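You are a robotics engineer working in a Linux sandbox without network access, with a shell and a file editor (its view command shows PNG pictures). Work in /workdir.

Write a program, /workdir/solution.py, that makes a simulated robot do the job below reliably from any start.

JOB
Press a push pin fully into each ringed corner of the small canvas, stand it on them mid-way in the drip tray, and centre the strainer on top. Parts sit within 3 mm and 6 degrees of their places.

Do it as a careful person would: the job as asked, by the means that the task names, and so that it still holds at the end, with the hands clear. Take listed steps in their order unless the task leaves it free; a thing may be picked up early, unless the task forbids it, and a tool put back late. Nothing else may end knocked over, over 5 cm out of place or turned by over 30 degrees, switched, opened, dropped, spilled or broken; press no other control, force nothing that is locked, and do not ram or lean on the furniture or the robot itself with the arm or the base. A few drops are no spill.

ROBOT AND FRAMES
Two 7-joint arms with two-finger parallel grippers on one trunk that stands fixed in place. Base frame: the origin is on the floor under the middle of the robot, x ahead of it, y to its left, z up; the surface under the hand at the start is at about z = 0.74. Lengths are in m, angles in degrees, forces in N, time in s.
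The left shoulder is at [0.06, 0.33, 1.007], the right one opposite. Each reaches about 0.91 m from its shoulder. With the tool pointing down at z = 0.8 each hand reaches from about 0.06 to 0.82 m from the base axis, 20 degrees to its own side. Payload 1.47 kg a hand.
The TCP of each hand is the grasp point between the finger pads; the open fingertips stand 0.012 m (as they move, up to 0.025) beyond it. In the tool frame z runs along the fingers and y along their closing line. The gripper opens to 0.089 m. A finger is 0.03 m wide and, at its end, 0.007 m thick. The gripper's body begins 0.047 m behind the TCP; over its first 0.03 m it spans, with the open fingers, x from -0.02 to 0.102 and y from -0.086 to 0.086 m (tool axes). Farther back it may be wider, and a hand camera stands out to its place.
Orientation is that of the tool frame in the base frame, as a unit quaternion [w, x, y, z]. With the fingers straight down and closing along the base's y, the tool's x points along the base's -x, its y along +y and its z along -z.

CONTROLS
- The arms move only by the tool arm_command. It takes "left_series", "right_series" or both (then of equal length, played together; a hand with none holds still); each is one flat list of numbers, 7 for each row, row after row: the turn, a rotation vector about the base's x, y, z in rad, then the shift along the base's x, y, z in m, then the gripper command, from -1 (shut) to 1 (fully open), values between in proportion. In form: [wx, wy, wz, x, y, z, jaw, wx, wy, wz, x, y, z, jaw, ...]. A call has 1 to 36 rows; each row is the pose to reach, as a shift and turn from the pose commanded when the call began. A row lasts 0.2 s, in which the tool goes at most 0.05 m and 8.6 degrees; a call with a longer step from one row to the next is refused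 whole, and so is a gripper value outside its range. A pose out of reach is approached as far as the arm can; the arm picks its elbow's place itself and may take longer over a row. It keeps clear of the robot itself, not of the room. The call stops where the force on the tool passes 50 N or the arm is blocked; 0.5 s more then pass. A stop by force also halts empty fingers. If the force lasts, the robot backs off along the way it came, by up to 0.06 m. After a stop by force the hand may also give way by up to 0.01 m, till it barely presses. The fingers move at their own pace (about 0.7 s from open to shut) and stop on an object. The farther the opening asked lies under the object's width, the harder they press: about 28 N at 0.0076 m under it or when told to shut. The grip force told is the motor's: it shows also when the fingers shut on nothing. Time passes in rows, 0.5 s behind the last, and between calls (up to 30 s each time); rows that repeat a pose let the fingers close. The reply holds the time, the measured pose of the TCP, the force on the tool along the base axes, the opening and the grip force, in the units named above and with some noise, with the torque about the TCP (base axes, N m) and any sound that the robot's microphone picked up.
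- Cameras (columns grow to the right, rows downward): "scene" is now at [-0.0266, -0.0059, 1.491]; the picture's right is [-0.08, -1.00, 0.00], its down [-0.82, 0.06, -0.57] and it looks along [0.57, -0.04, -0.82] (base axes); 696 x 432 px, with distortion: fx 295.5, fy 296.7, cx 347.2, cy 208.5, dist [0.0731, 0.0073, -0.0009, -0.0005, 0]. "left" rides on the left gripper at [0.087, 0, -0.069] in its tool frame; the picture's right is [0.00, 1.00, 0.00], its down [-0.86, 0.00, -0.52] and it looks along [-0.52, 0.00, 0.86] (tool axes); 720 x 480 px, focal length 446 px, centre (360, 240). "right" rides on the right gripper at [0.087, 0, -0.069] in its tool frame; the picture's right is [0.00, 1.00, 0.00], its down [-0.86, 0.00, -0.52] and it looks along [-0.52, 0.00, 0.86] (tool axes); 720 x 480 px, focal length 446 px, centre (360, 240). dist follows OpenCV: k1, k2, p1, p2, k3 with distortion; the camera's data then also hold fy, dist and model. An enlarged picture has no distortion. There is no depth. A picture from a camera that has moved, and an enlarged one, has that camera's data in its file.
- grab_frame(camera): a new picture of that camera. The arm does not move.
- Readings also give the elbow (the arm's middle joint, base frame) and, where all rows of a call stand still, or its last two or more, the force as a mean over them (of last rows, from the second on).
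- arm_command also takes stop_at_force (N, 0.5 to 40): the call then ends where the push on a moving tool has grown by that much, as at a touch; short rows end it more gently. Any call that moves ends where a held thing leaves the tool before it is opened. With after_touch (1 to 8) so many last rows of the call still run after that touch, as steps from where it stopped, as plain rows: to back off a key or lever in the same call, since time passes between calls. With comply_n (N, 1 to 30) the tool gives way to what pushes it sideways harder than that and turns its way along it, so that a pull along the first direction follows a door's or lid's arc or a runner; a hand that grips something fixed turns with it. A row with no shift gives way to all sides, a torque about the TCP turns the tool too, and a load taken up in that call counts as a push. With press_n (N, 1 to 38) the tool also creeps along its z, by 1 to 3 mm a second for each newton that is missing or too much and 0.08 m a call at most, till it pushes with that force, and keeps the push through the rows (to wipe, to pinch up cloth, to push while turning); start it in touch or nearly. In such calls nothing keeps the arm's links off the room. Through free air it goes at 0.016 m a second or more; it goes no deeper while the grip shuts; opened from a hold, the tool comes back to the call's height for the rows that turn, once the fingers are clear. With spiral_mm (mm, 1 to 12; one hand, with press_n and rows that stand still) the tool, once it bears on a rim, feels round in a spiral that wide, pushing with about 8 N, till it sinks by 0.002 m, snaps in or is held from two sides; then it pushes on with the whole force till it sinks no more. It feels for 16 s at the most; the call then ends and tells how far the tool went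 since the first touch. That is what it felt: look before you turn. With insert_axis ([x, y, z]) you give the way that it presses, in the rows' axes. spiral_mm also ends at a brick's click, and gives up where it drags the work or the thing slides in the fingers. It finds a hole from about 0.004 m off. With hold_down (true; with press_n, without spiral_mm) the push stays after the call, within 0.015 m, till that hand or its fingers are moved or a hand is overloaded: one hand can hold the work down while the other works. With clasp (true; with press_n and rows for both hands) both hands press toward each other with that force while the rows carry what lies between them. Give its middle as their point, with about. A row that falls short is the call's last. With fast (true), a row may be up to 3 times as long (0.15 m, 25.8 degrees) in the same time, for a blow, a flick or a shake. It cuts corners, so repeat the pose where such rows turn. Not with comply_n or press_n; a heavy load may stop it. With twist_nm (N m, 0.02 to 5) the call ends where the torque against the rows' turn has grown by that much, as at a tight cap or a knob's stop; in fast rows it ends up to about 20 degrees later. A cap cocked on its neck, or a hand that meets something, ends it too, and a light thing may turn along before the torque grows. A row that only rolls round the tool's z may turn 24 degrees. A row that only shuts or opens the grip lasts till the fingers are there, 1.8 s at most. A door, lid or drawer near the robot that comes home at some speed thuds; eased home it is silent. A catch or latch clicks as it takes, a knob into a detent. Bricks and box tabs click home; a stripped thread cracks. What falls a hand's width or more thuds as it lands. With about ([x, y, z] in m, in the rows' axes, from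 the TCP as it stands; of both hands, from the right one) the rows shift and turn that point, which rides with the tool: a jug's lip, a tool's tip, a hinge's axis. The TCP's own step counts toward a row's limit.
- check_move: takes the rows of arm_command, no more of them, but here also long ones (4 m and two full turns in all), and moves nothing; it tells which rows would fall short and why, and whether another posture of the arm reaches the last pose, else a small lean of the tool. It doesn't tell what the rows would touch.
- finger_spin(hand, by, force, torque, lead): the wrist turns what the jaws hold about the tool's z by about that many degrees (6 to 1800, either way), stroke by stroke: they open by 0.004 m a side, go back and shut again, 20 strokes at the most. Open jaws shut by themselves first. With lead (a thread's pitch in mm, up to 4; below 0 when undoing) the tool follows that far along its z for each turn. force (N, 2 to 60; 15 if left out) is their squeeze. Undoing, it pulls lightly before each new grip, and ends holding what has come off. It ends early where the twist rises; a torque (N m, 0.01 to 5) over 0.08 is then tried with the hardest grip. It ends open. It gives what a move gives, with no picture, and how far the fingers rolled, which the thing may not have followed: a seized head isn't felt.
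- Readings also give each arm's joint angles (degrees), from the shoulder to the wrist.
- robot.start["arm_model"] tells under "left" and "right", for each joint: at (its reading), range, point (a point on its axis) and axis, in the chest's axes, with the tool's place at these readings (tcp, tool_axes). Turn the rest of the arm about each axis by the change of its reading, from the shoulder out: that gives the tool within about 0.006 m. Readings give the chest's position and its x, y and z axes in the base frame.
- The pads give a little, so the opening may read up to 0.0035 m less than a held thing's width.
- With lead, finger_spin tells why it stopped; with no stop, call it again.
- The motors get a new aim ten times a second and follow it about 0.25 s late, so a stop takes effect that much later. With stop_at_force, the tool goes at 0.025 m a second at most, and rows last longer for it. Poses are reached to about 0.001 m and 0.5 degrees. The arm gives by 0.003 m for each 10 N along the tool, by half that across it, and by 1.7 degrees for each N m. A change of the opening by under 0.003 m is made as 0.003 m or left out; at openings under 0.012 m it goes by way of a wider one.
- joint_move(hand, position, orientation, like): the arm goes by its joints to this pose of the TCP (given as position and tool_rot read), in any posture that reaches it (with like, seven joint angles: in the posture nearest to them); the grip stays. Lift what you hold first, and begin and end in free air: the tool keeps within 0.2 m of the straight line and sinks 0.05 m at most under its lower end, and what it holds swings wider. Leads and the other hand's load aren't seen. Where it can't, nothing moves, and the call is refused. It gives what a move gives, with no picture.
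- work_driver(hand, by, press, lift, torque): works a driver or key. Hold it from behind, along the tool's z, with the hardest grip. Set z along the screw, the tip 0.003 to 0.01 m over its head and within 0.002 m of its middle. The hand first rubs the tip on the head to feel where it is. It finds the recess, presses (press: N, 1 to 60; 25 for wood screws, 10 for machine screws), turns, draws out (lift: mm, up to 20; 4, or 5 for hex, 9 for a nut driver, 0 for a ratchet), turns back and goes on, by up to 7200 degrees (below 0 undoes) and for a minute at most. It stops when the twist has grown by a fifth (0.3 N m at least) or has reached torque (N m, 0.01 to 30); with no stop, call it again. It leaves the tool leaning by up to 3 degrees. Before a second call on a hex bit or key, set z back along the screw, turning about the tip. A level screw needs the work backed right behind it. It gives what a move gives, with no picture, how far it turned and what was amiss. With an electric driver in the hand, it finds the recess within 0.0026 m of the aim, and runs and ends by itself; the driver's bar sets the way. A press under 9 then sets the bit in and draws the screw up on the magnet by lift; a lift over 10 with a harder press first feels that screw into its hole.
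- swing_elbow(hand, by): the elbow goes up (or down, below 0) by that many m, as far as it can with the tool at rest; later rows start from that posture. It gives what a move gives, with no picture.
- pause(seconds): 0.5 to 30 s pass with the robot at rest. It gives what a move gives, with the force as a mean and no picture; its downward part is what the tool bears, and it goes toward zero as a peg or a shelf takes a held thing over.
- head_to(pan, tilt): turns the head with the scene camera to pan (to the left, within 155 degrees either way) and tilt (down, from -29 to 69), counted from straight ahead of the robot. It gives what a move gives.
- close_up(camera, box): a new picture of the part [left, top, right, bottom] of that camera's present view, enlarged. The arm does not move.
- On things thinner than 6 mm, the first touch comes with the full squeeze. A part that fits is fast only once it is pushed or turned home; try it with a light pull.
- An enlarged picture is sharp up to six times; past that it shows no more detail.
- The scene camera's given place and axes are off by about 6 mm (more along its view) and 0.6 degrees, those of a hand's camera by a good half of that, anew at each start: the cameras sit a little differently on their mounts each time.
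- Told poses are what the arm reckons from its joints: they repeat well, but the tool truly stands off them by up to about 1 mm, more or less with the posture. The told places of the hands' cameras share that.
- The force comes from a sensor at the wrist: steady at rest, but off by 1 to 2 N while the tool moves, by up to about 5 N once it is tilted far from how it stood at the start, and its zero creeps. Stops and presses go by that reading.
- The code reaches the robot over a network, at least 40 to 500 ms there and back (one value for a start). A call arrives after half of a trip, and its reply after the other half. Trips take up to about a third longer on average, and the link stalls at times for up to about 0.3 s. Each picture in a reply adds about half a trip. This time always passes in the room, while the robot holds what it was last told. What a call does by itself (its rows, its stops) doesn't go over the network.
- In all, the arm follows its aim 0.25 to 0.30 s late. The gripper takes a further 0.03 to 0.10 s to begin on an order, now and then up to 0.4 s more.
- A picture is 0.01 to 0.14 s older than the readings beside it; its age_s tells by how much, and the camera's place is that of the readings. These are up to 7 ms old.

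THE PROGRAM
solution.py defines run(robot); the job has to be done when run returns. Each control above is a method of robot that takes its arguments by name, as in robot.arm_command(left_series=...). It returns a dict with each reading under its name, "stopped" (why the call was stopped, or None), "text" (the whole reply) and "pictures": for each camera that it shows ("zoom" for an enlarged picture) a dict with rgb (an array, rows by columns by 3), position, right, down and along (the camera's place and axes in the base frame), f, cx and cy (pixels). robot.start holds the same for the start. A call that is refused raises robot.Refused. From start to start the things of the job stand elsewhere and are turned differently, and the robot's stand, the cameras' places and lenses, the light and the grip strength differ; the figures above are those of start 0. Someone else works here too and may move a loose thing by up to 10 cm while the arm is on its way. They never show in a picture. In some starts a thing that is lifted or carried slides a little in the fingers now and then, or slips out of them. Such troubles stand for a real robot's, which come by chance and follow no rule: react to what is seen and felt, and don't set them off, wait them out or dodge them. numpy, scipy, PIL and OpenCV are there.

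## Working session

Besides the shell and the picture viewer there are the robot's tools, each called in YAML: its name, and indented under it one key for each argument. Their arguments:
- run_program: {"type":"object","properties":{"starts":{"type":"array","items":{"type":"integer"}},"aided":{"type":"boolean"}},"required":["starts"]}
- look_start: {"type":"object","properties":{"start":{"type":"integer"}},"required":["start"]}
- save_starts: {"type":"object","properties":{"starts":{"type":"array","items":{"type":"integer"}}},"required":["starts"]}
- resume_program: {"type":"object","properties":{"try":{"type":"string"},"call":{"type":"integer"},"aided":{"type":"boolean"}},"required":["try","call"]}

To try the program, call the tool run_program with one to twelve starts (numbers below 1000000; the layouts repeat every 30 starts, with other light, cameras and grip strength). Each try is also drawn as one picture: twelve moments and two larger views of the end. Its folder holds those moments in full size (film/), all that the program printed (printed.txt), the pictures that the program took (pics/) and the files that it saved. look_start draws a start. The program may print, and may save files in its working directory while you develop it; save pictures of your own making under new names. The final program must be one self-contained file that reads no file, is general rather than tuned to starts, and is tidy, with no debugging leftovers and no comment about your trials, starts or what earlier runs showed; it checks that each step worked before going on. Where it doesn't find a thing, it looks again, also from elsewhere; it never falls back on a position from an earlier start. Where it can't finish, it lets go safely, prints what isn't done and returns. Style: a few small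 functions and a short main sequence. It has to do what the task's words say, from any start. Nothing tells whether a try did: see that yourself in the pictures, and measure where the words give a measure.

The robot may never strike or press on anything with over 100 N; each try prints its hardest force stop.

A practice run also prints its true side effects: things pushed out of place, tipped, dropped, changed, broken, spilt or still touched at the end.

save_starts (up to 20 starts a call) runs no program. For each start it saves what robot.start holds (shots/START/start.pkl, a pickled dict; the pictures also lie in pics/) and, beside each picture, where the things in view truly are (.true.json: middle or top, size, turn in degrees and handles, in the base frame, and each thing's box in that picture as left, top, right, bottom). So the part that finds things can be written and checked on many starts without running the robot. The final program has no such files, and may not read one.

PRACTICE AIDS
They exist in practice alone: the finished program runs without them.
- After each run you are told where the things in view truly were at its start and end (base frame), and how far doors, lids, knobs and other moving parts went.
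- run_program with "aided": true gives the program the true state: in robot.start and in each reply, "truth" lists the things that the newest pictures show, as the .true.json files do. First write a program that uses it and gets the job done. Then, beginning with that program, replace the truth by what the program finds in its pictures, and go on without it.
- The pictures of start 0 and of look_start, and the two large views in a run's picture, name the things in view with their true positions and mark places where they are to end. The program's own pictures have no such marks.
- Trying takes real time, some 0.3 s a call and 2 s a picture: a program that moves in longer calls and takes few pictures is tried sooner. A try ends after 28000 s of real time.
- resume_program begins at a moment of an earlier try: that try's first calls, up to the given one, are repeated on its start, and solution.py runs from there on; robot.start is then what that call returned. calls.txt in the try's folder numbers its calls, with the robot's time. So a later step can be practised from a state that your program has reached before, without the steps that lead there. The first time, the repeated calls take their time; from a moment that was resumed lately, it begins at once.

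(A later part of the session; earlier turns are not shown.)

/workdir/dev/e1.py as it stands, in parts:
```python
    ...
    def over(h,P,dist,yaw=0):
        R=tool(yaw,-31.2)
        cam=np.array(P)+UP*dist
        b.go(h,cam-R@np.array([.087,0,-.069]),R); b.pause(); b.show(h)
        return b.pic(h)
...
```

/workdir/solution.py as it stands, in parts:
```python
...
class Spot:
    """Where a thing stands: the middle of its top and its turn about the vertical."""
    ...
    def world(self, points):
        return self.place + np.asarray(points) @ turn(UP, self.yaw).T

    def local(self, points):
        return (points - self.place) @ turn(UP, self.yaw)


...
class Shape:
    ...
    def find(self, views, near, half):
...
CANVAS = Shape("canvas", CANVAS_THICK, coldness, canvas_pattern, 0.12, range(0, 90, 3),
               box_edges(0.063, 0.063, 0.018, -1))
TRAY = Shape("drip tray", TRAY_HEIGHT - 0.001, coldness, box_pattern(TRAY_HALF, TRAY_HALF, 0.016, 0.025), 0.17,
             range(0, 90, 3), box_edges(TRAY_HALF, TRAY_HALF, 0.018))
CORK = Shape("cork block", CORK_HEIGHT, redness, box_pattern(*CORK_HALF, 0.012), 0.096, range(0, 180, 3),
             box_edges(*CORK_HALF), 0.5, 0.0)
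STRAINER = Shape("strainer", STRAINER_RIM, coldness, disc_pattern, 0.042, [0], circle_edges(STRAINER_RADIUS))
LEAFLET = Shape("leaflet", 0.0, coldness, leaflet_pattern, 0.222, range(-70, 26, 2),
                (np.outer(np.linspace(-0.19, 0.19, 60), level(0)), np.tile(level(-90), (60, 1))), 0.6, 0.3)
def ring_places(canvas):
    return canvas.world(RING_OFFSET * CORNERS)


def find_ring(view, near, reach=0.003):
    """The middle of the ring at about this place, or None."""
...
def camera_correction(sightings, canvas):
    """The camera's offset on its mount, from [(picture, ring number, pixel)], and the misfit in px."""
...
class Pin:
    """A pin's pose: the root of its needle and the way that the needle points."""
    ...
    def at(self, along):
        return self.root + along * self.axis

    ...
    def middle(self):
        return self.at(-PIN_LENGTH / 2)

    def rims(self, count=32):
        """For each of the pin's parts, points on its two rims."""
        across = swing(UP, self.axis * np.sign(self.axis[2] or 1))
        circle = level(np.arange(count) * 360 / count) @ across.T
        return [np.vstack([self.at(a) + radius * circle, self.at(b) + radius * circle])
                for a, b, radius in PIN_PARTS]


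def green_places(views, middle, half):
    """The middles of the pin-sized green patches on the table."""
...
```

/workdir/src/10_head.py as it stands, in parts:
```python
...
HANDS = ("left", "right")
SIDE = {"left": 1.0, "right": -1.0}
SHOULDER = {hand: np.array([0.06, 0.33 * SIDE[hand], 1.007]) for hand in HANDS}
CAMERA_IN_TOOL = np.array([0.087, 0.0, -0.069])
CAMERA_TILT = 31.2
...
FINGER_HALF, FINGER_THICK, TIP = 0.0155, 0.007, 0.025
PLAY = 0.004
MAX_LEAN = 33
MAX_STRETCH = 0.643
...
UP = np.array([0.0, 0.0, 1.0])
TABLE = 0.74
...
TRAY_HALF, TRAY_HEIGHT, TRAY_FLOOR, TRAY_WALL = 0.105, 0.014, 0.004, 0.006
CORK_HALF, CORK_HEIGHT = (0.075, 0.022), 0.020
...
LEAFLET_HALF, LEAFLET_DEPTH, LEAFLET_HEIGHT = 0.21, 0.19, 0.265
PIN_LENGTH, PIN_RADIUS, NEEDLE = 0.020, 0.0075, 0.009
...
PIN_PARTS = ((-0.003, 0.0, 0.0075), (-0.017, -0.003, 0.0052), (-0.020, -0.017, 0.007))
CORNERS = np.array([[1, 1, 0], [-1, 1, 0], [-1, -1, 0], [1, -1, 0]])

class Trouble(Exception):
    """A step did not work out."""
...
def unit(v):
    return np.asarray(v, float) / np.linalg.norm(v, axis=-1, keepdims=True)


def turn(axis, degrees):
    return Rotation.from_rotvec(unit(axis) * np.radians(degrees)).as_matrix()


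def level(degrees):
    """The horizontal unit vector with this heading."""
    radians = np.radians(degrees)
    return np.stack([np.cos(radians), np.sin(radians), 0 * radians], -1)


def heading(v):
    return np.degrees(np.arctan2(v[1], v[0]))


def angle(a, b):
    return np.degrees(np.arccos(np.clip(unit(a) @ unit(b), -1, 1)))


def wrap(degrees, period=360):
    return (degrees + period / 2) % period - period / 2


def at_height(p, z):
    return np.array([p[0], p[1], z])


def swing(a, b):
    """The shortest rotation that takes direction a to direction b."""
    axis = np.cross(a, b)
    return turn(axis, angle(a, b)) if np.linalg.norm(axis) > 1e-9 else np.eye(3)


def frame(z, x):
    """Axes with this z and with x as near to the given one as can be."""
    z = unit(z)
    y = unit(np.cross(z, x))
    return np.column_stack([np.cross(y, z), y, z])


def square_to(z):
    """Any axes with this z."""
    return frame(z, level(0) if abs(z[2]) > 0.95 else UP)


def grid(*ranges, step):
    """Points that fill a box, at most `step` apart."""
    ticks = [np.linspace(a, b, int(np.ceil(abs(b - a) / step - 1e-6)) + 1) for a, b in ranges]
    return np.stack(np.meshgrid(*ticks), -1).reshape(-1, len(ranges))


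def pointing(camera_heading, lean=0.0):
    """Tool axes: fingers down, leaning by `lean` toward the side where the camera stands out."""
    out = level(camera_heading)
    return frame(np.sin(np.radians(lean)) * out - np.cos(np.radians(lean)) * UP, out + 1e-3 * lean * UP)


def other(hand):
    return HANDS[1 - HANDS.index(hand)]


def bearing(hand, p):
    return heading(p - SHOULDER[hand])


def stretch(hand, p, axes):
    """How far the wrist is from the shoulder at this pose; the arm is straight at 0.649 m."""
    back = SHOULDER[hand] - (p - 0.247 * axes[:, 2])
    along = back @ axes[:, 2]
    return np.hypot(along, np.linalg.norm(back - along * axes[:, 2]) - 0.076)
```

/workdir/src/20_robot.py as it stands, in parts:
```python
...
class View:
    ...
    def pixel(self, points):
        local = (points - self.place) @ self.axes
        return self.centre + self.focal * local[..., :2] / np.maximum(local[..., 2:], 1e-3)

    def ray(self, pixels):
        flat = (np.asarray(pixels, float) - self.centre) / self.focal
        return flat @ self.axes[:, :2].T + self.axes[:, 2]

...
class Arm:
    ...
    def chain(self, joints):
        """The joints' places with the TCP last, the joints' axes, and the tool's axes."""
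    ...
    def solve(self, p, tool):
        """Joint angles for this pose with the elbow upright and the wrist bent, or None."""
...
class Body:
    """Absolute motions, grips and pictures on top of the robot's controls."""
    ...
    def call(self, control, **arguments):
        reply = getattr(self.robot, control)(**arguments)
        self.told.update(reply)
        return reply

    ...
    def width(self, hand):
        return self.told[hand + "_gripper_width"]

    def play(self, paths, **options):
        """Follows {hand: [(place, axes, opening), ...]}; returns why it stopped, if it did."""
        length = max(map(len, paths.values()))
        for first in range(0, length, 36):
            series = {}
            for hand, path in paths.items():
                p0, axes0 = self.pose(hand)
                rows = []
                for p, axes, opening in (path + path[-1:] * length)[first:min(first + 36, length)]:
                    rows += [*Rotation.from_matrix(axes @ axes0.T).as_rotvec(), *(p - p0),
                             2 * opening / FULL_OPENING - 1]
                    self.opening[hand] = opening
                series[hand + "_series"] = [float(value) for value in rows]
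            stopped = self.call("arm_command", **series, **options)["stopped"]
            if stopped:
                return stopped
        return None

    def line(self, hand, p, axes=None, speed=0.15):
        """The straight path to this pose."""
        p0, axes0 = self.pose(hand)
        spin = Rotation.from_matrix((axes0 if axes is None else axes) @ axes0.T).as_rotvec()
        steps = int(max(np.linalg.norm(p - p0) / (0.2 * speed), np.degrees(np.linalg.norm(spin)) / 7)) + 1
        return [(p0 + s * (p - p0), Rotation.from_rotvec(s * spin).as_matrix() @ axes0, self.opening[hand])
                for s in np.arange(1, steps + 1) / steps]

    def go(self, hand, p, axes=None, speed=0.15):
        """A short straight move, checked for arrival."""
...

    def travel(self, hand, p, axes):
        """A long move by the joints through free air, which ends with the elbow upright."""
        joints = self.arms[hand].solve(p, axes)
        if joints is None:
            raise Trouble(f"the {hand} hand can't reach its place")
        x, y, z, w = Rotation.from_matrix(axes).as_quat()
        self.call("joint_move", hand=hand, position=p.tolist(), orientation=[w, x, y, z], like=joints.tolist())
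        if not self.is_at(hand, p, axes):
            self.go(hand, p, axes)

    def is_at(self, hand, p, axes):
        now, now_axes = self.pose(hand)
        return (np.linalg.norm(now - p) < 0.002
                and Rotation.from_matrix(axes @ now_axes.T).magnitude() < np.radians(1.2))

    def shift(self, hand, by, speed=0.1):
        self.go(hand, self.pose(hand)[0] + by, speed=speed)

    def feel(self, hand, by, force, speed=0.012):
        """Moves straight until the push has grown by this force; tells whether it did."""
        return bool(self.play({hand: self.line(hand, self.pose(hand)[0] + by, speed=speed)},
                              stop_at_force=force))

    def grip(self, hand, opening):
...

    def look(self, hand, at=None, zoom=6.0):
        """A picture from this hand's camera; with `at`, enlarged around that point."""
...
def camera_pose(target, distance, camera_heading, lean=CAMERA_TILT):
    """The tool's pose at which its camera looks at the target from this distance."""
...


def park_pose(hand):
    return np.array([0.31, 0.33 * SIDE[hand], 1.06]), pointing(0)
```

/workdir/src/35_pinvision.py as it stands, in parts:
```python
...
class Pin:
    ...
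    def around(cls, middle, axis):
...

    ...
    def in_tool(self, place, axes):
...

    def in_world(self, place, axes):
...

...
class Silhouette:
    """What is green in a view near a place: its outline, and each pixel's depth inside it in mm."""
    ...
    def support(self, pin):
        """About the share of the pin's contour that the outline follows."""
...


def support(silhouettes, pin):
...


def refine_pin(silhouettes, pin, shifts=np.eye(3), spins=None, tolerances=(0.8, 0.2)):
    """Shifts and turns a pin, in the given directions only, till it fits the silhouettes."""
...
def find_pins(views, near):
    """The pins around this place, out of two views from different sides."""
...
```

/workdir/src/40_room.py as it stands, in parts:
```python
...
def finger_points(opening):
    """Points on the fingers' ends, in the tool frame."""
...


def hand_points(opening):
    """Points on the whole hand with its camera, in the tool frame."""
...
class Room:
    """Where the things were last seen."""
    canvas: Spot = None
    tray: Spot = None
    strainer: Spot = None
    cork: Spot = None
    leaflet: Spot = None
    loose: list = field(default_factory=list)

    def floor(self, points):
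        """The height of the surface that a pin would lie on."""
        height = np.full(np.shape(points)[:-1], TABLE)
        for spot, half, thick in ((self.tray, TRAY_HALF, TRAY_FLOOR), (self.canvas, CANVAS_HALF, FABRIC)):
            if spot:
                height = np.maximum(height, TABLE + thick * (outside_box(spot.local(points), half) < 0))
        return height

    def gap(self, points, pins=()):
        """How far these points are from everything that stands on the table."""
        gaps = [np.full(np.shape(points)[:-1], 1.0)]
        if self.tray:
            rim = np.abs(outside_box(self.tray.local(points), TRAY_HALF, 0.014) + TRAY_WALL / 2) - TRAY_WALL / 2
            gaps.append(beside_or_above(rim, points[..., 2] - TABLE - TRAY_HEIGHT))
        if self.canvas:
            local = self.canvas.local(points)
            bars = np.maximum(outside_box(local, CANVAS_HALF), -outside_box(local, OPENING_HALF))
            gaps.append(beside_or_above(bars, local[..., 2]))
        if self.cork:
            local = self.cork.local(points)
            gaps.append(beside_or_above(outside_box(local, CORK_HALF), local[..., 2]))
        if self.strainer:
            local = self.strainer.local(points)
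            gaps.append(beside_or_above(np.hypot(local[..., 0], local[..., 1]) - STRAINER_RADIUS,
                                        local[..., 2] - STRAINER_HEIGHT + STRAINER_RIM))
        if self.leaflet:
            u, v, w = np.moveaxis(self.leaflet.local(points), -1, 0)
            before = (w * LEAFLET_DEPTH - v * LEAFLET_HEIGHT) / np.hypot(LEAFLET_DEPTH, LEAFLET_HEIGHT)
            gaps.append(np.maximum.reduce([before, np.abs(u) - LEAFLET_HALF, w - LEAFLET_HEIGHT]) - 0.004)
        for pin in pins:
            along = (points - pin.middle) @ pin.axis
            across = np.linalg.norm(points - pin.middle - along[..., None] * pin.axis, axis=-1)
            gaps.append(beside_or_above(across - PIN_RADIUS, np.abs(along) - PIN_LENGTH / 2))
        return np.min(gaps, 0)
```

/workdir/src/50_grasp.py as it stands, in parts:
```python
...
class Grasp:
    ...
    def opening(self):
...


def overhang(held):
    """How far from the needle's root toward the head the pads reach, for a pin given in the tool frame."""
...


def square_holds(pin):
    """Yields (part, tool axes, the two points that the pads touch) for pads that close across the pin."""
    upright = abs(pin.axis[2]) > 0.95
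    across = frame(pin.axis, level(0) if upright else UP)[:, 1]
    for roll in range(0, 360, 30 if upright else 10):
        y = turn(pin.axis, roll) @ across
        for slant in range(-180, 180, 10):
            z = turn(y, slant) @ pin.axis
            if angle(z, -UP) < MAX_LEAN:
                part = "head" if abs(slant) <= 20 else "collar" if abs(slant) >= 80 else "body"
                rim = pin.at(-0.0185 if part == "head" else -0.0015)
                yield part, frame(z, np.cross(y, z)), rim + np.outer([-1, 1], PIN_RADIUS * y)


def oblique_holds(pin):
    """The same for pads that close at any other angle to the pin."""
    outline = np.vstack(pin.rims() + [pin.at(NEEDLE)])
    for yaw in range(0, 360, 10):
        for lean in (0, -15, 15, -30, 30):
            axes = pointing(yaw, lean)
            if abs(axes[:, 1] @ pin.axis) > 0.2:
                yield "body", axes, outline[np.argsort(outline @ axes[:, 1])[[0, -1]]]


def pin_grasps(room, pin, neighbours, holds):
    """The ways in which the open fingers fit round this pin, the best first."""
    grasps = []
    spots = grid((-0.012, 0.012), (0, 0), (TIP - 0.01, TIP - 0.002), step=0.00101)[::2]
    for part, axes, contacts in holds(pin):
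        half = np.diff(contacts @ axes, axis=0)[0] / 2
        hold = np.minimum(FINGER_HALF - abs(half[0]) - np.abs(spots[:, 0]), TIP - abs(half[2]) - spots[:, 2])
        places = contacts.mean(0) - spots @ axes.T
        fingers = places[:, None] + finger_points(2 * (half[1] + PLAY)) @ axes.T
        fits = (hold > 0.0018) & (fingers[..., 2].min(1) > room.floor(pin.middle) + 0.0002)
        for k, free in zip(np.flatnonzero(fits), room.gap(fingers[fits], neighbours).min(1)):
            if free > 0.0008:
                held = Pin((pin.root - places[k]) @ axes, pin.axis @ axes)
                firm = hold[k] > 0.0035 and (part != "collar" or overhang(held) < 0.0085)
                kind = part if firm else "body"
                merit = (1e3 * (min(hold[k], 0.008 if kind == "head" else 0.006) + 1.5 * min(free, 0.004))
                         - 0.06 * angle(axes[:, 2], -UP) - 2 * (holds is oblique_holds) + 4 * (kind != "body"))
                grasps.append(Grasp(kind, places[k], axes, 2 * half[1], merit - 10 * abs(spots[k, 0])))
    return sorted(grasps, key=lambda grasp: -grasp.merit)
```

View /workdir/dev/m.png

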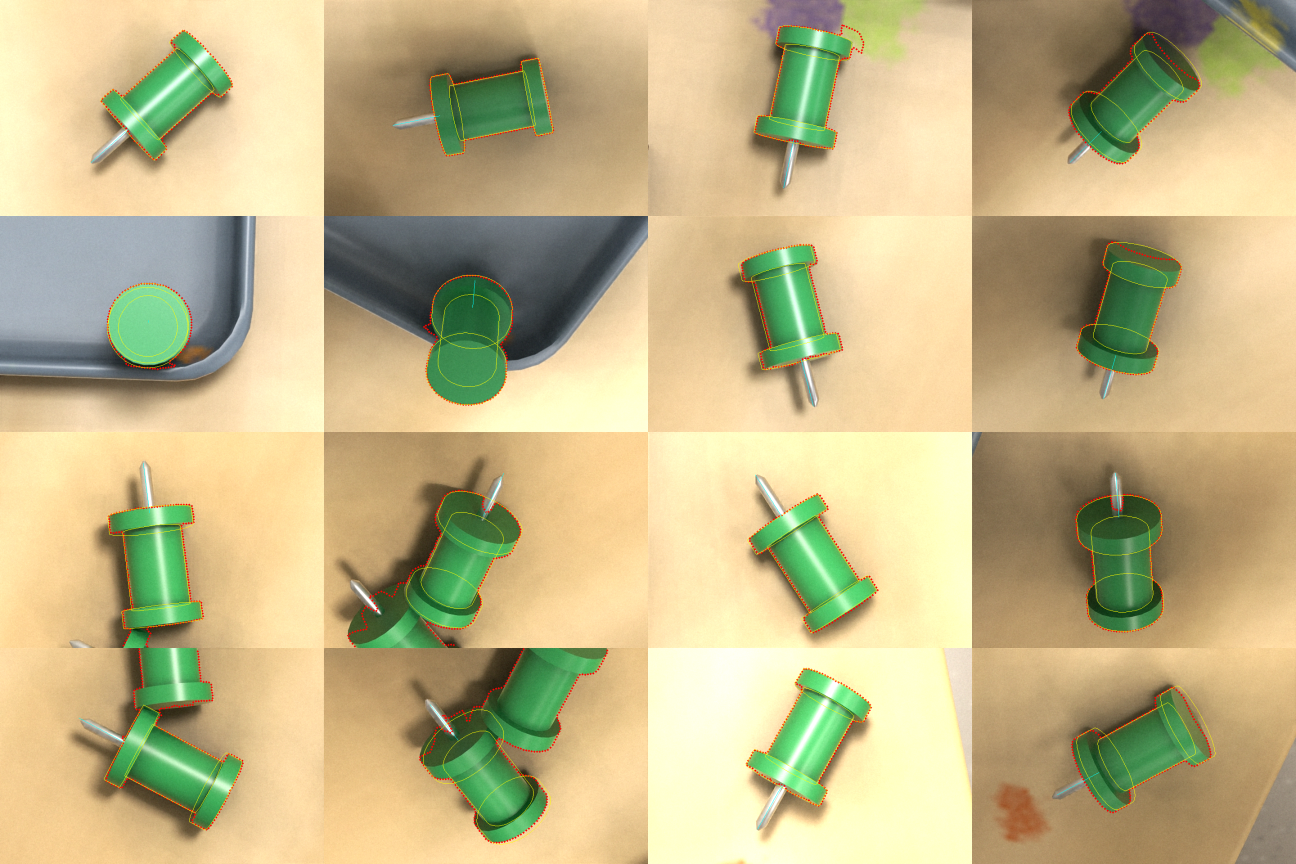

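```bash
cd /workdir; python3 - <<'EOF'
p='/workdir/src/20_robot.py'; s=open(p).read()
i=s.index("    def travel(self"); j=s.index("    def is_at(self")
s=s[:i]+'''    def settle(self, hand, p, axes):
        """Takes out what is left of the error after a move."""
        for _ in range(3):
            if np.linalg.norm(self.pose(hand)[0] - p) > 0.0006:
                self.play({hand: [(p, axes, self.opening[hand])]})

    def by_joints(self, hand, joints):
        """A move through free air to this posture."""
        points, _, axes = self.arms[hand].chain(joints)
        x, y, z, w = Rotation.from_matrix(axes).as_quat()
        self.call("joint_move", hand=hand, position=points[-1].tolist(), orientation=[w, x, y, z], like=joints.tolist())

'''+s[j:]
s=s.replace('''    def play(self''','''    def joints(self, hand):
        return np.array(self.told[hand + "_joint angles"])

    def force(self, hand):
        return np.array(self.told[hand + "_contact_force"])

    def play(self''')
s=s.replace('''    def feel(self, hand, by, force, speed=0.012):
        """Moves straight until the push has grown by this force; tells whether it did."""
        return bool(self.play({hand: self.line(hand, self.pose(hand)[0] + by, speed=speed)},
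                              stop_at_force=force))
''','''    def feel(self, hand, p, force=4.0, speed=0.025):
        """Moves straight toward a place until the push has grown by this force; tells how far short it is."""
        stopped = self.play({hand: self.line(hand, p, speed=speed)}, stop_at_force=force)
        return np.linalg.norm(self.pose(hand)[0] - p) if stopped else 0.0
''')
i=s.index("def park_pose")
s=s[:i].rstrip()+"\n"
open(p,'w').write(s)
p='/workdir/src/40_room.py'; s=open(p).read()
s=s.replace('''    loose: list = field(default_factory=list)
''','''    loose: list = field(default_factory=list)
    filled: set = field(default_factory=set)

    def seated(self):
        return [Pin(ring_places(self.canvas)[k], -UP) for k in self.filled]
''')
s=s.replace("        for pin in pins:\n","        for pin in [*pins, *self.seated()]:\n")
open(p,'w').write(s)
p='/workdir/src/50_grasp.py'; s=open(p).read()
s=s.replace('''    upright = abs(pin.axis[2]) > 0.95
    across = frame(pin.axis, level(0) if upright else UP)[:, 1]
    for roll in range(0, 360, 30 if upright else 10):
        y = turn(pin.axis, roll) @ across
''','''    for roll in range(0, 360, 15 if abs(pin.axis[2]) > 0.95 else 10):
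        y = turn(pin.axis, roll) @ square_to(pin.axis)[:, 1]
''')
s=s.replace('''        for lean in (0, -15, 15, -30, 30):
            axes = pointing(yaw, lean)
''','''        for lean, roll in ((0, 0), (0, -8), (0, 8), (-15, 0), (15, 0), (-30, 0), (30, 0)):
            axes = turn(level(yaw), roll) @ pointing(yaw, lean)
''')
s=s.replace("Pin((pin.root - places[k]) @ axes, pin.axis @ axes)","pin.in_tool(places[k], axes)")
open(p,'w').write(s)
EOF
cat > src/45_worker.py <<'EOF'


# ---------------------------------------------------------------- moving and looking among the things

class Worker(Body):
    """The robot together with what it knows of the room."""

    def __init__(self, robot):
        super().__init__(robot)
        self.room = Room()
        self.load = {hand: np.zeros((0, 3)) for hand in HANDS}

    def spheres(self, hand, joints):
        """Middles and radii of balls that cover the arm from the elbow on."""
        points, _, axes = self.arms[hand].chain(joints)
        body = points[-1] + np.array([[0, 0, -0.25], [0, 0, -0.18], [0, 0, -0.1], [0, 0, -0.05], [0, 0, 0.005],
                                      CAMERA_IN_TOOL]) @ axes.T
        return (np.vstack([np.linspace(points[3], points[5], 6), body]),
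                np.r_[[0.06] * 6, 0.055, 0.05, 0.06, 0.06, 0.025, 0.035])

    def clearance(self, hand, joints):
        """How far the arm in this posture, with its load, stays from the things and from the other arm."""
        points, _, axes = self.arms[hand].chain(joints)
        outer = points[-1] + np.vstack([hand_points(self.opening[hand]), self.load[hand]]) @ axes.T
        middles, radii = self.spheres(hand, joints)
        others, other_radii = self.spheres(other(hand), self.joints(other(hand)))
        between = np.linalg.norm(middles[:, None] - others, axis=-1) - radii[:, None] - other_radii
        return min(self.room.gap(outer).min(), outer[:, 2].min() - TABLE - CORK_HEIGHT, between.min(),
                   (np.minimum(self.room.gap(middles), middles[:, 2] - TABLE - 0.02) - radii)[:8].min())

    def posture(self, hand, p, axes):
        """Joint angles for a pose in free air, or None."""
        joints = self.arms[hand].solve(p, axes)
        return joints if joints is not None and self.clearance(hand, joints) > 0.012 else None

    def can_work(self, hand, p, axes, back=APPROACH):
        """Whether the hand can come to this pose along its fingers, with room for its body."""
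        body = p + hand_points(0.04)[len(finger_points(0.04)):] @ axes.T
        return (min(self.room.gap(body).min(), body[:, 2].min() - TABLE) > 0.004
                and self.arms[hand].solve(p, axes) is not None
                and self.posture(hand, p - back * axes[:, 2], axes) is not None)

    def travel(self, hand, p, axes):
        """A long move, by way of raised postures if something is in the way."""
        begin, end = self.joints(hand), self.arms[hand].solve(p, axes)
        if end is None:
            raise Trouble(f"the {hand} hand can't reach its place")
        least = min(0.015, self.clearance(hand, begin) - 0.003, self.clearance(hand, end) - 0.003)
        lift = np.array([0, -18, 0, 0, 0, 0, 0])
        for route in ([end], [end + lift, end], [begin + lift, end], [begin + lift, end + lift, end],
                      [begin + lift, self.arms[hand].solve(*PARKING[hand]), end + lift, end]):
            steps = [self.joints(hand)] + route
            if all(self.clearance(hand, joints) > least for a, b in zip(steps, route)
                   for joints in np.linspace(a, b, 10)[1:]):
                try:
                    for joints in route:
                        self.by_joints(hand, joints)
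                except self.robot.Refused:
                    continue
                return self.is_at(hand, p, axes) or self.go(hand, p, axes)
        raise Trouble(f"the {hand} hand finds no free way")

    def park(self, hand):
        if not self.is_at(hand, *PARKING[hand]):
            self.travel(hand, *PARKING[hand])

    def take_over(self, hand):
        """Clears the table for this hand."""
        self.park(other(hand))

    def view(self, hand, target, distance, stances, zoom=None):
        """A picture of the target from the first stance (heading off the arm's, lean) that can be taken."""
        for off, lean in stances:
            pose = camera_pose(target, distance, bearing(hand, target) + off, lean)
            if self.posture(hand, *pose) is not None:
                self.travel(hand, *pose)
                return self.look(hand, target, zoom) if zoom else self.look(hand)
        raise Trouble(f"the {hand} camera can't get a view")

    def view_from_above(self, hand, target, distance, zoom=None, first=0):
        stances = [(first + off, lean) for lean in (CAMERA_TILT, 45, 60) for off in (0, 30, -30, 60, -60, 90, -90)]
        return self.view(hand, target, distance, stances, zoom)

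    def locate(self, shape, near, hand, distance=0.36):
        """Finds a thing that was last seen near here, looking from farther off if need be."""
        self.take_over(hand)
        for height, half, first in ((distance, 0.03, 0), (0.48, 0.16, 0), (0.48, 0.16, 45), (0.48, 0.2, -45)):
            spot = shape.find([self.view_from_above(hand, near, height, first=first)], near, half)
            if spot and height > distance:
                spot = shape.find([self.view_from_above(hand, spot.place, distance)], spot.place, 0.03) or spot
            if spot:
                return spot
        raise Trouble(f"the {shape.name} is not to be seen")


def nearer_hand(p):
    return min(HANDS, key=lambda hand: np.linalg.norm(p - SHOULDER[hand]) + 0.03 * SIDE[hand])


def same_way_round(canvas, before):
    """The canvas with its corners numbered as they were before."""
    return Spot(canvas.place, before.yaw + wrap(canvas.yaw - before.yaw, 90)) if before else canvas


def calibrate(worker, hand):
    """Works out how this hand's camera sits on its mount, from the canvas's rings."""
    worker.take_over(hand)
    for _ in range(3):
        canvas = worker.room.canvas = worker.locate(CANVAS, worker.room.canvas.place, hand)
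        sightings = []
        for off, lean in ((0, 5), (90, 35), (-90, 35)):
            view = worker.view(hand, canvas.place, 0.28, [(off * k, lean + more) for k in (1, 0.7, 0.4)
                                                          for more in (0, -15, 15)])
            seen = CANVAS.find([view], canvas.place, 0.02)
            rings = [find_ring(view, ring) for ring in ring_places(same_way_round(seen, canvas))] if seen else []
            sightings += [(view.picture, k, view.pixel(ring)) for k, ring in enumerate(rings) if ring is not None]
        if len(sightings) >= 9:
            correction, misfit = camera_correction(sightings, canvas)
            if misfit < 0.8:
                worker.correction[hand] = correction
                return
    raise Trouble(f"the {hand} camera can't be matched with its hand")


def survey(worker, needed=(CANVAS, TRAY, STRAINER)):
    """Looks over the whole table from above and notes where things are; returns the views."""
    room, views = worker.room, []
    for first, targets in SURVEYS:
        for hand in HANDS[::-1]:
            worker.take_over(hand)
            views += [worker.view_from_above(hand, np.array([x, y, TABLE]), 0.48, first=first) for x, y in targets[hand]]
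        found = {shape.name: shape.find(views, WORK_MIDDLE, WORK_HALF) for shape in (*needed, CORK, LEAFLET)}
        if all(found[shape.name] for shape in needed):
            break
    room.canvas = same_way_round(found[CANVAS.name], room.canvas) if found.get(CANVAS.name) else room.canvas
    room.tray, room.strainer = found.get(TRAY.name) or room.tray, found.get(STRAINER.name) or room.strainer
    room.cork, room.leaflet = found[CORK.name] or room.cork, found[LEAFLET.name] or room.leaflet
    for shape in needed:
        if not found[shape.name]:
            raise Trouble(f"the {shape.name} is not to be seen")
    return views


def loose_places(room, views):
    """Where green things lie that are neither seated in the canvas nor printed on the leaflet."""
    def is_printed(place):
        u, v, _ = room.leaflet.local(place)
        return v > 0.004 and abs(u) < LEAFLET_HALF + 0.1 * (v > 0.05)
    return [place for place in green_places(views, WORK_MIDDLE, WORK_HALF)
            if not (room.leaflet and is_printed(place))
            and all(np.linalg.norm((place - pin.root)[:2]) > 0.017 for pin in room.seated())]
EOF
cat > src/60_pins.py <<'EOF'


# ---------------------------------------------------------------- the pins

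class Moved(Trouble):
    """A thing is no longer where it was seen."""


def inspect_pin(worker, place):
    """The pin at about this place, and its neighbours."""
    hand, room = nearer_hand(place), worker.room
    worker.take_over(hand)
    target = at_height(place, room.floor(place) + 0.008)
    views = [worker.view_from_above(hand, target, 0.22, zoom=4)]
    for stances in ([(off, lean) for off in (0, 25, -25, 50, -50) for lean in (0, 62, 10)],
                    [(off, lean) for lean in (60, 5, 50) for off in (60, -60, 35, -35, 90, -90)]):
        if len(Silhouette(views[0], target).outline) < 30:
            break
        views.append(worker.view(hand, target, 0.22, stances, zoom=4))
        pins = sorted(find_pins(views, target), key=lambda pin: np.linalg.norm(pin.middle - target))
        if pins:
            return [laid_flat(pin, room.floor(pin.middle)) for pin in pins]
    raise Moved("no pin is where one was seen")


def laid_flat(pin, floor):
    """A pin that seems to lie on the floor, put right onto it."""
    if abs(pin.axis[2]) > 0.14 or abs(pin.middle[2] - floor - PIN_RADIUS) > 0.0035:
        return pin
    return Pin.around(at_height(pin.middle, floor + 0.0072), unit(level(heading(pin.axis)) + 0.03 * UP))


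def choose_grasp(worker, pin, neighbours, skip=0):
    """The best hand and grasp for a pin, after skipping so many unlike ones that were tried before."""
    options = []
    for holds in (square_holds, oblique_holds):
        checked = set()
        for grasp in pin_grasps(worker.room, pin, neighbours, holds):
            key = grasp.part, grasp.axes.tobytes()
            if key not in checked and len(checked) < 80:
                checked.add(key)
                hands = [hand for hand in HANDS if worker.can_work(hand, grasp.place, grasp.axes)]
                if hands:
                    options.append((grasp, min(hands, key=lambda hand: stretch(hand, grasp.place, grasp.axes))))
                    if len(options) % (skip + 1) == 0:
                        break
        if len(options) > skip and options[skip][0].merit > 10:
            break
    if not options:
        raise Trouble("the fingers don't fit round a pin")
    return sorted(options, key=lambda option: -option[0].merit)[min(skip, len(options) - 1)]


def pick_pin(worker, hand, grasp, pin):
    """Takes the pin up; returns its pose in the tool frame."""
    held, back = pin.in_tool(grasp.place, grasp.axes), -grasp.axes[:, 2]
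    worker.take_over(hand)
    worker.grip(hand, grasp.opening)
    worker.travel(hand, grasp.place + APPROACH * back, grasp.axes)
    worker.go(hand, grasp.place + 0.035 * back, grasp.axes)
    seen = [Silhouette(worker.look(hand, pin.middle, 4), pin.middle)]
    again = refine_pin(seen, pin, np.eye(3)[:2], UP[None])
    if support(seen, again) < 0.3 or np.linalg.norm(again.middle - pin.middle) > 0.005 or angle(again.axis, pin.axis) > 8:
        worker.go(hand, grasp.place + APPROACH * back)
        raise Moved("a pin is no longer where it was")
    place = grasp.place + again.middle - pin.middle
    worker.go(hand, place + 0.02 * back, grasp.axes)
    worker.settle(hand, place + 0.02 * back, grasp.axes)
    short = worker.feel(hand, place)
    if short > 0.0025:
        worker.go(hand, place + APPROACH * back, grasp.axes)
        raise Trouble("the fingers met something on their way to a pin")
    worker.settle(hand, place + (short + 0.0005) * back * (short > 0), grasp.axes)
    worker.grip(hand, 0.0)
    worker.go(hand, place + 0.015 * UP, grasp.axes, speed=0.04)
    worker.go(hand, place + 0.015 * UP + (APPROACH - 0.01) * back, grasp.axes)
    check_holding(worker, hand)
    return held


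def check_holding(worker, hand):
    if worker.width(hand) < 0.008:
        raise Trouble(f"the {hand} hand holds no pin")


def lay_pin_down(worker, hand, held):
    """Lays the pin down in a free part of the tray; returns where."""
    room = worker.room
    spots = room.tray.world(grid((-0.06, 0.06), (-0.06, 0.06), (0, 0), step=0.015))
    spots[:, 2] = TABLE + TRAY_FLOOR + PIN_RADIUS
    free = np.minimum(room.gap(spots, [Pin.around(place, UP) for place in room.loose]), 0.045)
    near = np.linalg.norm(spots - SHOULDER[hand], axis=1)
    rise = np.clip(np.degrees(np.arctan2(held.axis[2], abs(held.axis[0]))), -30, 30) * -np.sign(held.axis[0] or 1)
    for spot in spots[np.argsort(0.1 * near - free)]:
        for off in (0, 30, -30, 60, -60, 90, -90):
            axes = pointing(bearing(hand, spot) + off, -rise * (abs(held.axis[0]) > 0.5 or abs(held.axis[2]) > 0.5))
            place = spot - axes @ held.middle
            if worker.can_work(hand, place + 0.002 * UP, axes):
                worker.take_over(hand)
                worker.travel(hand, place - APPROACH * axes[:, 2], axes)
                worker.go(hand, place + 0.018 * UP, axes)
                worker.feel(hand, place - 0.002 * UP, 3.0, speed=0.015)
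                worker.shift(hand, 0.0007 * UP)
                worker.grip(hand, worker.width(hand) + 0.012)
                worker.shift(hand, -APPROACH * axes[:, 2])
                return spot
    raise Trouble("there is no place to lay a pin down")


def meetings(worker, giver, slant):
    """Yields a place and the giver's axes at which both hands point down alike at a thing between them.

    The taker's fingers are turned from the giver's by `slant`, about the giver's y.
    """
    half = turn([0, 1, 0], slant / 2)
    between = frame(half[:, 2], -np.sign(slant) * half[:, 0])
    tray = worker.room.tray.place
    for height in (0.85, 0.89, 0.94, 1.0):
        for share in (1, 0.75, 0.5, 0.25, 0):
            place = at_height(share * tray + (1 - share) * np.array([0.45, 0.0, 0.0]), height)
            for forward in (0, 20, 35):
                for yaw in (0, -20, 20):
                    down = turn(UP, yaw) @ pointing(0, forward)[:, 2]
                    yield place, frame(down, level(yaw - 90 * SIDE[giver])) @ between.T


def taking_pose(pin, giver_axes, held):
    """The pose in which the other hand holds this pin by its head."""
    y = giver_axes[:, 1] * (1 if held.axis[2] > -0.7 else -1)
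    axes = frame(pin.axis, np.cross(y, pin.axis))
    return pin.at(-max(overhang(held) + 0.0025, 0.0085) - TIP), axes


def pin_meeting(worker, giver, held):
    """The poses of the giver and of the taker for handing this pin over."""
    for place, axes in meetings(worker, giver, np.degrees(np.arctan2(held.axis[0], held.axis[2]))):
        poses = {giver: (place - axes @ held.middle, axes)}
        poses[other(giver)] = taking_pose(held.in_world(*poses[giver]), axes, held)
        if all(worker.posture(hand, p - back * tool[:, 2], tool) is not None
               for hand, (p, tool) in poses.items() for back in (0, APPROACH)):
            return poses
    raise Trouble("the hands can't meet")


def measure_held(worker, hand, held, watchers=HANDS):
    """The pin's pose in this hand, as these hands' cameras see it."""
    check_holding(worker, hand)
    place, axes = worker.pose(hand)
    pin, seen = held.in_world(place, axes), []
    for watcher in watchers:
        silhouette = Silhouette(worker.look(watcher, pin.middle, 3), pin.middle, 0.03)
        rays = unit(silhouette.view.ray(silhouette.outline))
        points = silhouette.view.place + rays * np.linalg.norm(pin.middle - silhouette.view.place)
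        silhouette.outline = silhouette.outline[np.abs((points - place) @ axes[:, 1]) < 0.0061]
        seen.append(silhouette)
    guesses = [Pin.around(pin.middle, turn(axes[:, 1], by) @ pin.axis) for by in (0, -15, 15)]
    fits = [refine_pin(seen, guess, axes.T[::2], axes.T[1:2], (1.5, 0.3)) for guess in guesses]
    best = max(fits, key=lambda fit: support(seen, fit))
    note("held", hand, best.in_tool(place, axes), [round(float(s.support(best)), 2) for s in seen], seen=seen, pins=[best], worker=worker)
    if min(silhouette.support(best) for silhouette in seen) < 0.15:
        raise Trouble("the pin in the hand is not to be seen")
    return best.in_tool(place, axes)


def back_off(pose, by=APPROACH):
    return pose[0] - by * pose[1][:, 2], pose[1]


def hand_over_pin(worker, giver, held):
    """Passes a pin to the other hand, which takes it by its head; returns its pose there."""
    taker = other(giver)
    poses = pin_meeting(worker, giver, held)
    worker.travel(giver, *poses[giver])
    check_holding(worker, giver)
    worker.grip(taker, 0.026)
    worker.travel(taker, *back_off(poses[taker]))
    held = measure_held(worker, giver, held)
    if overhang(held) > 0.0115:
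        raise Trouble("the pin's head doesn't stand out of the fingers")
    pin = held.in_world(*worker.pose(giver))
    pose = taking_pose(pin, worker.pose(giver)[1], held)
    worker.go(taker, *back_off(pose, 0.02))
    worker.settle(taker, *back_off(pose, 0.02))
    if worker.feel(taker, pose[0]) > 0.002 or not 0.0115 < worker.grip(taker, 0.0) < 0.016:
        worker.grip(taker, 0.026)
        worker.go(taker, *back_off(pose))
        raise Trouble("the other hand missed the pin's head")
    worker.grip(giver, 0.03)
    worker.go(giver, *back_off(worker.pose(giver)))
    held = pin.in_tool(*worker.pose(taker))
    return measure_held(worker, taker, Pin(held.root * [1, 0, 1], unit(held.axis * [1, 0, 1])))


def show_pin(worker, hand, held):
    """Holds a pin that is gripped by its head in front of the other camera, and measures it."""
    poses = pin_meeting(worker, other(hand), Pin(np.array([-0.009, 0, 0.019]), np.array([1.0, 0, 0])))
    worker.travel(hand, *poses[hand])
    worker.grip(other(hand), 0.03)
    worker.travel(other(hand), *back_off(poses[other(hand)]))
    return measure_held(worker, hand, held)


def press(worker, hand, aim, axes, lowest, force):
    """Presses straight down over `aim`, in steps, till the TCP is this low, the force is reached or it snaps.

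    The arm gives outward under the load, so each step also steers back. Returns whether it snapped.
    """
    arm = at_height(aim - SHOULDER[hand], 0)
    rest = worker.force(hand)[2]
    for _ in range(60):
        height, push = worker.pose(hand)[0][2], worker.force(hand)[2] - rest
        if height < lowest or push > force:
            break
        inward = 0.25 * PRESS_STEP * arm / (arm @ arm) * (push > 1.5)
        worker.play({hand: [(at_height(aim, height - PRESS_STEP) - inward, axes, 0.0)] * 2})
        note("press", round(1e3 * (worker.pose(hand)[0][2] - aim[2]), 1), (1e3 * (worker.pose(hand)[0] - aim)[:2]).round(1), worker.force(hand), quiet=True)
        if "heard: snap" in worker.told["text"]:
            return True
    return False


def upright_pose(worker, hand, ring, held):
    """A pose in which the held pin sits in this ring."""
    for off in (0, 20, -20, 45, -45, 70, -70, 100, -100):
        axes = pointing(bearing(hand, ring) + off)
        axes = swing(axes @ held.axis, -UP) @ axes
        if worker.can_work(hand, ring + HOVER * UP - axes @ held.root, axes, 0.035):
            return ring - axes @ held.root, axes
    raise Trouble("a ring is out of reach")


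def find_ring_below(worker, hand, number, held):
    """Brings the held pin over this ring; returns the ring's exact place."""
    room = worker.room
    for _ in range(3):
        ring = ring_places(room.canvas)[number]
        place, axes = upright_pose(worker, hand, ring, held)
        worker.travel(hand, *back_off((place + HOVER * UP, axes), 0.035))
        worker.go(hand, place + HOVER * UP, axes)
        check_holding(worker, hand)
        found = find_ring(worker.look(hand, ring, 4), ring, 0.004)
        if found is not None:
            return found
        worker.shift(hand, 0.035 * UP)
        room.canvas = same_way_round(worker.locate(CANVAS, room.canvas.place, hand), room.canvas)
    raise Trouble("a ring is not to be seen")


def insert_pin(worker, hand, number, held):
    """Presses the held pin into this ring and lets go of it."""
    for attempt in range(3):
        held = show_pin(worker, hand, held) if attempt else held
        if held.axis[2] < 0.85 or held.root[2] < TIP + 0.002:
            raise Trouble("the pin sits badly in the fingers")
        worker.take_over(hand)
        ring = find_ring_below(worker, hand, number, held)
        now = measure_held(worker, hand, held, [hand])
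        if np.linalg.norm(now.at(NEEDLE) - held.at(NEEDLE)) > 0.002:
            worker.shift(hand, 0.035 * UP)
            held = now
            continue
        place, axes = upright_pose(worker, hand, ring, held)
        worker.go(hand, place + (NEEDLE + 0.003) * UP, axes, speed=0.05)
        worker.settle(hand, place + (NEEDLE + 0.003) * UP, axes)
        rest = worker.force(hand)[2]
        snapped = press(worker, hand, place, axes, place[2] + 0.004, 7)
        if worker.pose(hand)[0][2] - place[2] < NEEDLE - 0.0015:
            snapped = snapped or press(worker, hand, place, axes, place[2] - 0.002, 28 - worker.force(hand)[2] + rest)
            relieve(worker, hand, place, axes, rest)
            worker.grip(hand, 0.026)
            worker.go(hand, place + 0.02 * UP, axes)
            note("snapped", snapped)
            return press_home(worker, hand, ring, pointing(heading(axes[:, 0])))
        relieve(worker, hand, place, axes, rest)
        worker.go(hand, place + (HOVER + 0.035) * UP, axes)
    raise Trouble("the needle did not find its hole")


def relieve(worker, hand, aim, axes, rest):
    """Takes the load off after a press without pushing the work aside."""
    arm = at_height(aim - SHOULDER[hand], 0)
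    for _ in range(12):
        if worker.force(hand)[2] - rest < 2.5:
            break
        outward = 0.5 * PRESS_STEP * arm / (arm @ arm)
        worker.play({hand: [(at_height(aim, worker.pose(hand)[0][2] + 2 * PRESS_STEP) + outward, axes, 0.0)]})


def press_home(worker, hand, ring, axes):
    """Feels with closed fingertips whether the pin is fully in, and presses it home if it isn't."""
    home = ring + (PIN_LENGTH + TIP) * UP
    worker.go(hand, home + 0.013 * UP, axes)
    worker.grip(hand, 0.0)
    rest = worker.force(hand)[2]
    worker.feel(hand, home - 0.003 * UP, 3.0, speed=0.012)
    note("top", 1e3 * (worker.pose(hand)[0] - home))
    if worker.pose(hand)[0][2] > home[2] + 0.0015:
        press(worker, hand, home, axes, home[2] + 0.0005, 36)
    height = worker.pose(hand)[0][2] - home[2]
    relieve(worker, hand, home, axes, rest)
    worker.go(hand, home + 0.04 * UP, axes)
    if abs(height) > 0.002:
        raise Trouble("a pin did not go fully in")


def fit_one_pin(worker, place, skip):
    """Takes the pin at this place to an empty ring, or, if it is hard to take, to a better place."""
    room = worker.room
    pin, *neighbours = inspect_pin(worker, place)
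    grasp, hand = choose_grasp(worker, pin, neighbours, skip)
    note("grasp", hand, grasp.part, round(grasp.merit, 1), pin, len(neighbours), worker=worker)
    held = pick_pin(worker, hand, grasp, pin)
    if grasp.part == "body":
        room.loose.insert(0, lay_pin_down(worker, hand, held))
        return
    if grasp.part == "collar":
        hand, held = other(hand), hand_over_pin(worker, hand, held)
    else:
        held = show_pin(worker, hand, held)
    number = min(set(range(4)) - room.filled)
    insert_pin(worker, hand, number, held)
    room.filled.add(number)


def free_hands(worker):
    """After a mishap: lifts both hands clear and lays down a pin that one of them still holds."""
    for hand in HANDS:
        place, axes = worker.pose(hand)
        if worker.clearance(hand, worker.joints(hand)) < 0.012:
            worker.play({hand: worker.line(hand, place - 0.05 * axes[:, 2], speed=0.05)})
    for hand in HANDS:
        if worker.opening[hand] == 0 and worker.width(hand) > 0.008:
            lay_pin_down(worker, hand, Pin(np.array([0.01, 0, 0.018]), np.array([1.0, 0, 0])))


def press_in_pins(worker):
    room, mishaps = worker.room, []
    for _ in range(24):
        if len(room.filled) == 4:
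            return
        try:
            if not room.loose:
                room.loose = loose_places(room, survey(worker))
                room.loose.sort(key=lambda place: -room.gap(place, [Pin.around(p, UP) for p in room.loose if p is not place]))
                note("loose", np.round(room.loose, 3).tolist())
                room.loose.sort(key=lambda place: sum(np.linalg.norm(place - p) < 0.02 for p in mishaps))
            if room.loose:
                place = room.loose.pop(0)
                fit_one_pin(worker, place, sum(np.linalg.norm(place - p) < 0.02 for p in mishaps))
        except Trouble as trouble:
            print(f"Trying again: {trouble}.")
            mishaps.append(place)
            free_hands(worker)
            room.loose = []
    raise Trouble(f"only {len(room.filled)} of the four pins are in")
EOF
cat > src/90_main.py <<'EOF'


# ---------------------------------------------------------------- the job

def get_ready(worker):
    """Raises both hands, finds the things and matches the cameras with the hands."""
    for hand in HANDS:
        place = worker.pose(hand)[0]
        worker.go(hand, at_height(place, max(place[2], PARKING[hand][0][2])))
    survey(worker)
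    for hand in HANDS:
        calibrate(worker, hand)


def run(robot):
    worker = Worker(robot)
    get_ready(worker)
    press_in_pins(worker)
    for hand in HANDS:
        worker.park(hand)
EOF
python3 - <<'EOF'
p='/workdir/src/10_head.py'; s=open(p).read()
s=s.replace("PLAY = 0.004\n","PLAY, APPROACH, HOVER, PRESS_STEP = 0.004, 0.06, 0.03, 0.0015\n")
s=s.replace("CORNERS = np","""WORK_MIDDLE, WORK_HALF = np.array([0.57, 0.0, TABLE]), 0.36
# Rounds of looking over the table: how the cameras are turned, and where each looks.
SURVEYS = ((0, {"right": [(0.42, -0.06), (0.68, -0.16)], "left": [(0.68, 0.08), (0.45, 0.16)]}),
           (40, {"right": [(0.55, -0.25), (0.75, -0.05)], "left": [(0.55, 0.05)]}))
CORNERS = np""")
open(p,'w').write(s)
p='/workdir/src/45_worker.py'; s=open(p).read()
s=s.replace("class Worker(Body):","PARKING = {hand: (np.array([0.3, 0.35 * SIDE[hand], 1.08]), pointing(0)) for hand in HANDS}\n\n\nclass Worker(Body):")
open(p,'w').write(s)
EOF
cat > dev/note.py <<'EOF'


import pickle as _pk
np.set_printoptions(precision=4, suppress=True, linewidth=200, legacy='1.25')
_N = [0]; _LOG = open('log.txt', 'w'); _W = []
def things(b, name, near=None, r=.04):
    tr = b.told.get('truth')
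    if tr is None: return []
    return [(t['centre'], t['tilt'], t['yaw']) for t in (tr['things'] if isinstance(tr, dict) else tr) if name in t['name'] and (near is None or np.linalg.norm(t['centre'] - near) < r)]
def note(*a, seen=None, pins=(), worker=None, quiet=False):
    out = []
    for x in a:
        if isinstance(x, Pin): out.append(f"Pin({(x.root*1e3).round(1)},{x.axis.round(2)})")
        elif isinstance(x, Spot): out.append(f"Spot({(x.place[:2]*1e3).round(1)},{x.yaw:.1f})")
        else: out.append(str(x))
    if pins and worker and things(worker, 'pin', pins[0].middle):
        t = min(things(worker, 'pin', pins[0].middle), key=lambda t: np.linalg.norm(t[0] - pins[0].middle))
        out.append(f"err {(1e3*(pins[0].at(-.0055)-t[0])).round(1)} dtilt {angle(pins[0].axis,-UP)-t[1]:.1f}")
    if seen:
        _N[0] += 1; ims = []
        for s in seen:
            v = s.view; im = np.ascontiguousarray(np.clip(v.rgb*1.3, 0, 255).astype(np.uint8))
            for q in s.outline: cv2.circle(im, tuple(int(x) for x in q), 2, (255, 0, 0), -1)
            for p in pins:
                for r in p.rims(): cv2.polylines(im, [cv2.convexHull(v.pixel(r).astype(np.int32))], True, (255, 255, 0), 1)
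            ims.append(im)
        cv2.imwrite(f'note{_N[0]:02d}.jpg', np.hstack(ims)[..., ::-1]); out.append(f'#{_N[0]}')
    print(f"[{_W[0].ncalls} {_W[0].told['time_s']:.0f}s]", *out, file=_LOG, flush=True)
_call = Body.call
def _counted(self, control, **k):
    if not _W: _W.append(self); self.ncalls = 0
    try: r = _call(self, control, **k)
    except self.robot.Refused as e:
        note('REFUSED', control, str(e)[:150]); raise
    self.ncalls += 1
    for l in r['text'].split('\n'):
        if l.startswith('heard') and 'snap' not in l: note(l)
    if r.get('stopped') and 'as much as was asked' not in r['stopped']: note('STOP', r['stopped'][:150])
    return r
Body.call = _counted
_ti = Trouble.__init__
def _tinit(self, *a):
    _ti(self, *a)
    if _W: note('TROUBLE', *a)
Trouble.__init__ = _tinit
EOF
cat > dev/mk.sh <<'EOF'
cd /workdir; cat src/*.py dev/note.py $1 > solution.py; python3 -m pyflakes solution.py 2>/dev/null || python3 -c "import ast;ast.parse(open('solution.py').read())"
EOF
sh dev/mk.sh
```

```text
(no output)
```

run_program:
  starts: [9]
  aided: true

```text
start 9: the program crashed; ended at 1785 s after 1212 calls; force stops 0; side effects: none; picture: runs/014_start9/film.png
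truly, at the start (base frame, m): small white canvas middle [0.502, -0.023, 0.748], turned 3.0 degrees; pouring strainer middle [0.738, -0.057, 0.757], turned 166.0 degrees; large push pin middle [0.624, 0.134, 0.751], turned 25.0 degrees; large push pin middle [0.691, 0.147, 0.751], turned 90.0 degrees; large push pin middle [0.624, -0.044, 0.747], turned 16.0 degrees; large push pin middle [0.666, 0.044, 0.751], turned -127.0 degrees; cork block middle [0.485, 0.147, 0.75], turned 0.0 degrees; canvas leaflet middle [0.617, 0.364, 0.873], turned -3.0 degrees; drip tray middle [0.705, 0.102, 0.747], turned 0.0 degrees
truly, at the end (base frame, m): small white canvas middle [0.502, -0.023, 0.748], turned 3.0 degrees; pouring strainer middle [0.738, -0.057, 0.757], turned 166.0 degrees; large push pin middle [0.616, 0.02, 0.751], turned 59.0 degrees; large push pin middle [0.668, 0.064, 0.751], turned 97.0 degrees; large push pin middle [0.665, 0.092, 0.751], turned -133.0 degrees; large push pin middle [0.646, 0.151, 0.751], turned -103.0 degrees; drip tray middle [0.707, 0.105, 0.747], turned 0.0 degrees; cork block middle [0.485, 0.147, 0.75], turned 0.0 degrees; canvas leaflet middle [0.617, 0.364, 0.873], turned -3.0 degrees; slotted block middle [0.955, 0.057, 0.751], turned 0.0 degrees; long divider middle [0.955, 0.121, 0.775], turned 0.0 degrees
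Trying again: the pin in the hand is not to be seen.
Trying again: the left hand finds no free way.
Trying again: the pin in the hand is not to be seen.
Trying again: the pin in the hand is not to be seen.
Trying again: the pin in the hand is not to be seen.
Trying again: the pin sits badly in the fingers.
Trying again: the needle did not find its hole.
Trying again: the pin in the hand is not to be seen.
Trying again: the left hand finds no free way.
Trying again: the fingers don't fit round a pin.
Trying again: the pin in the hand is not to be seen.
Trying again: the pin in the hand is not to be seen.
Trying again: the pin in the hand is not to be seen.
Trying again: the pin in the hand is not to be seen.
Trying again: the pin in the hand is not to be seen.
Trying again: the fingers don't fit round a pin.
Trying again: the needle did not find its hole.
Trying again: the pin in the hand is not to be seen.
Trying again: the left hand finds no free way.
Trying again: the fingers don't fit round a pin.
Traceback (most recent call last):
  File "solution.py", line 1377, in run
    press_in_pins(worker)
    ~~~~~~~~~~~~~^^^^^^^^
  File "solution.py", line 1359, in press_in_pins
    raise Trouble(f"only {len(room.filled)} of the four pins are in")
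<run_path>.Trouble: only 0 of the four pins are in
```

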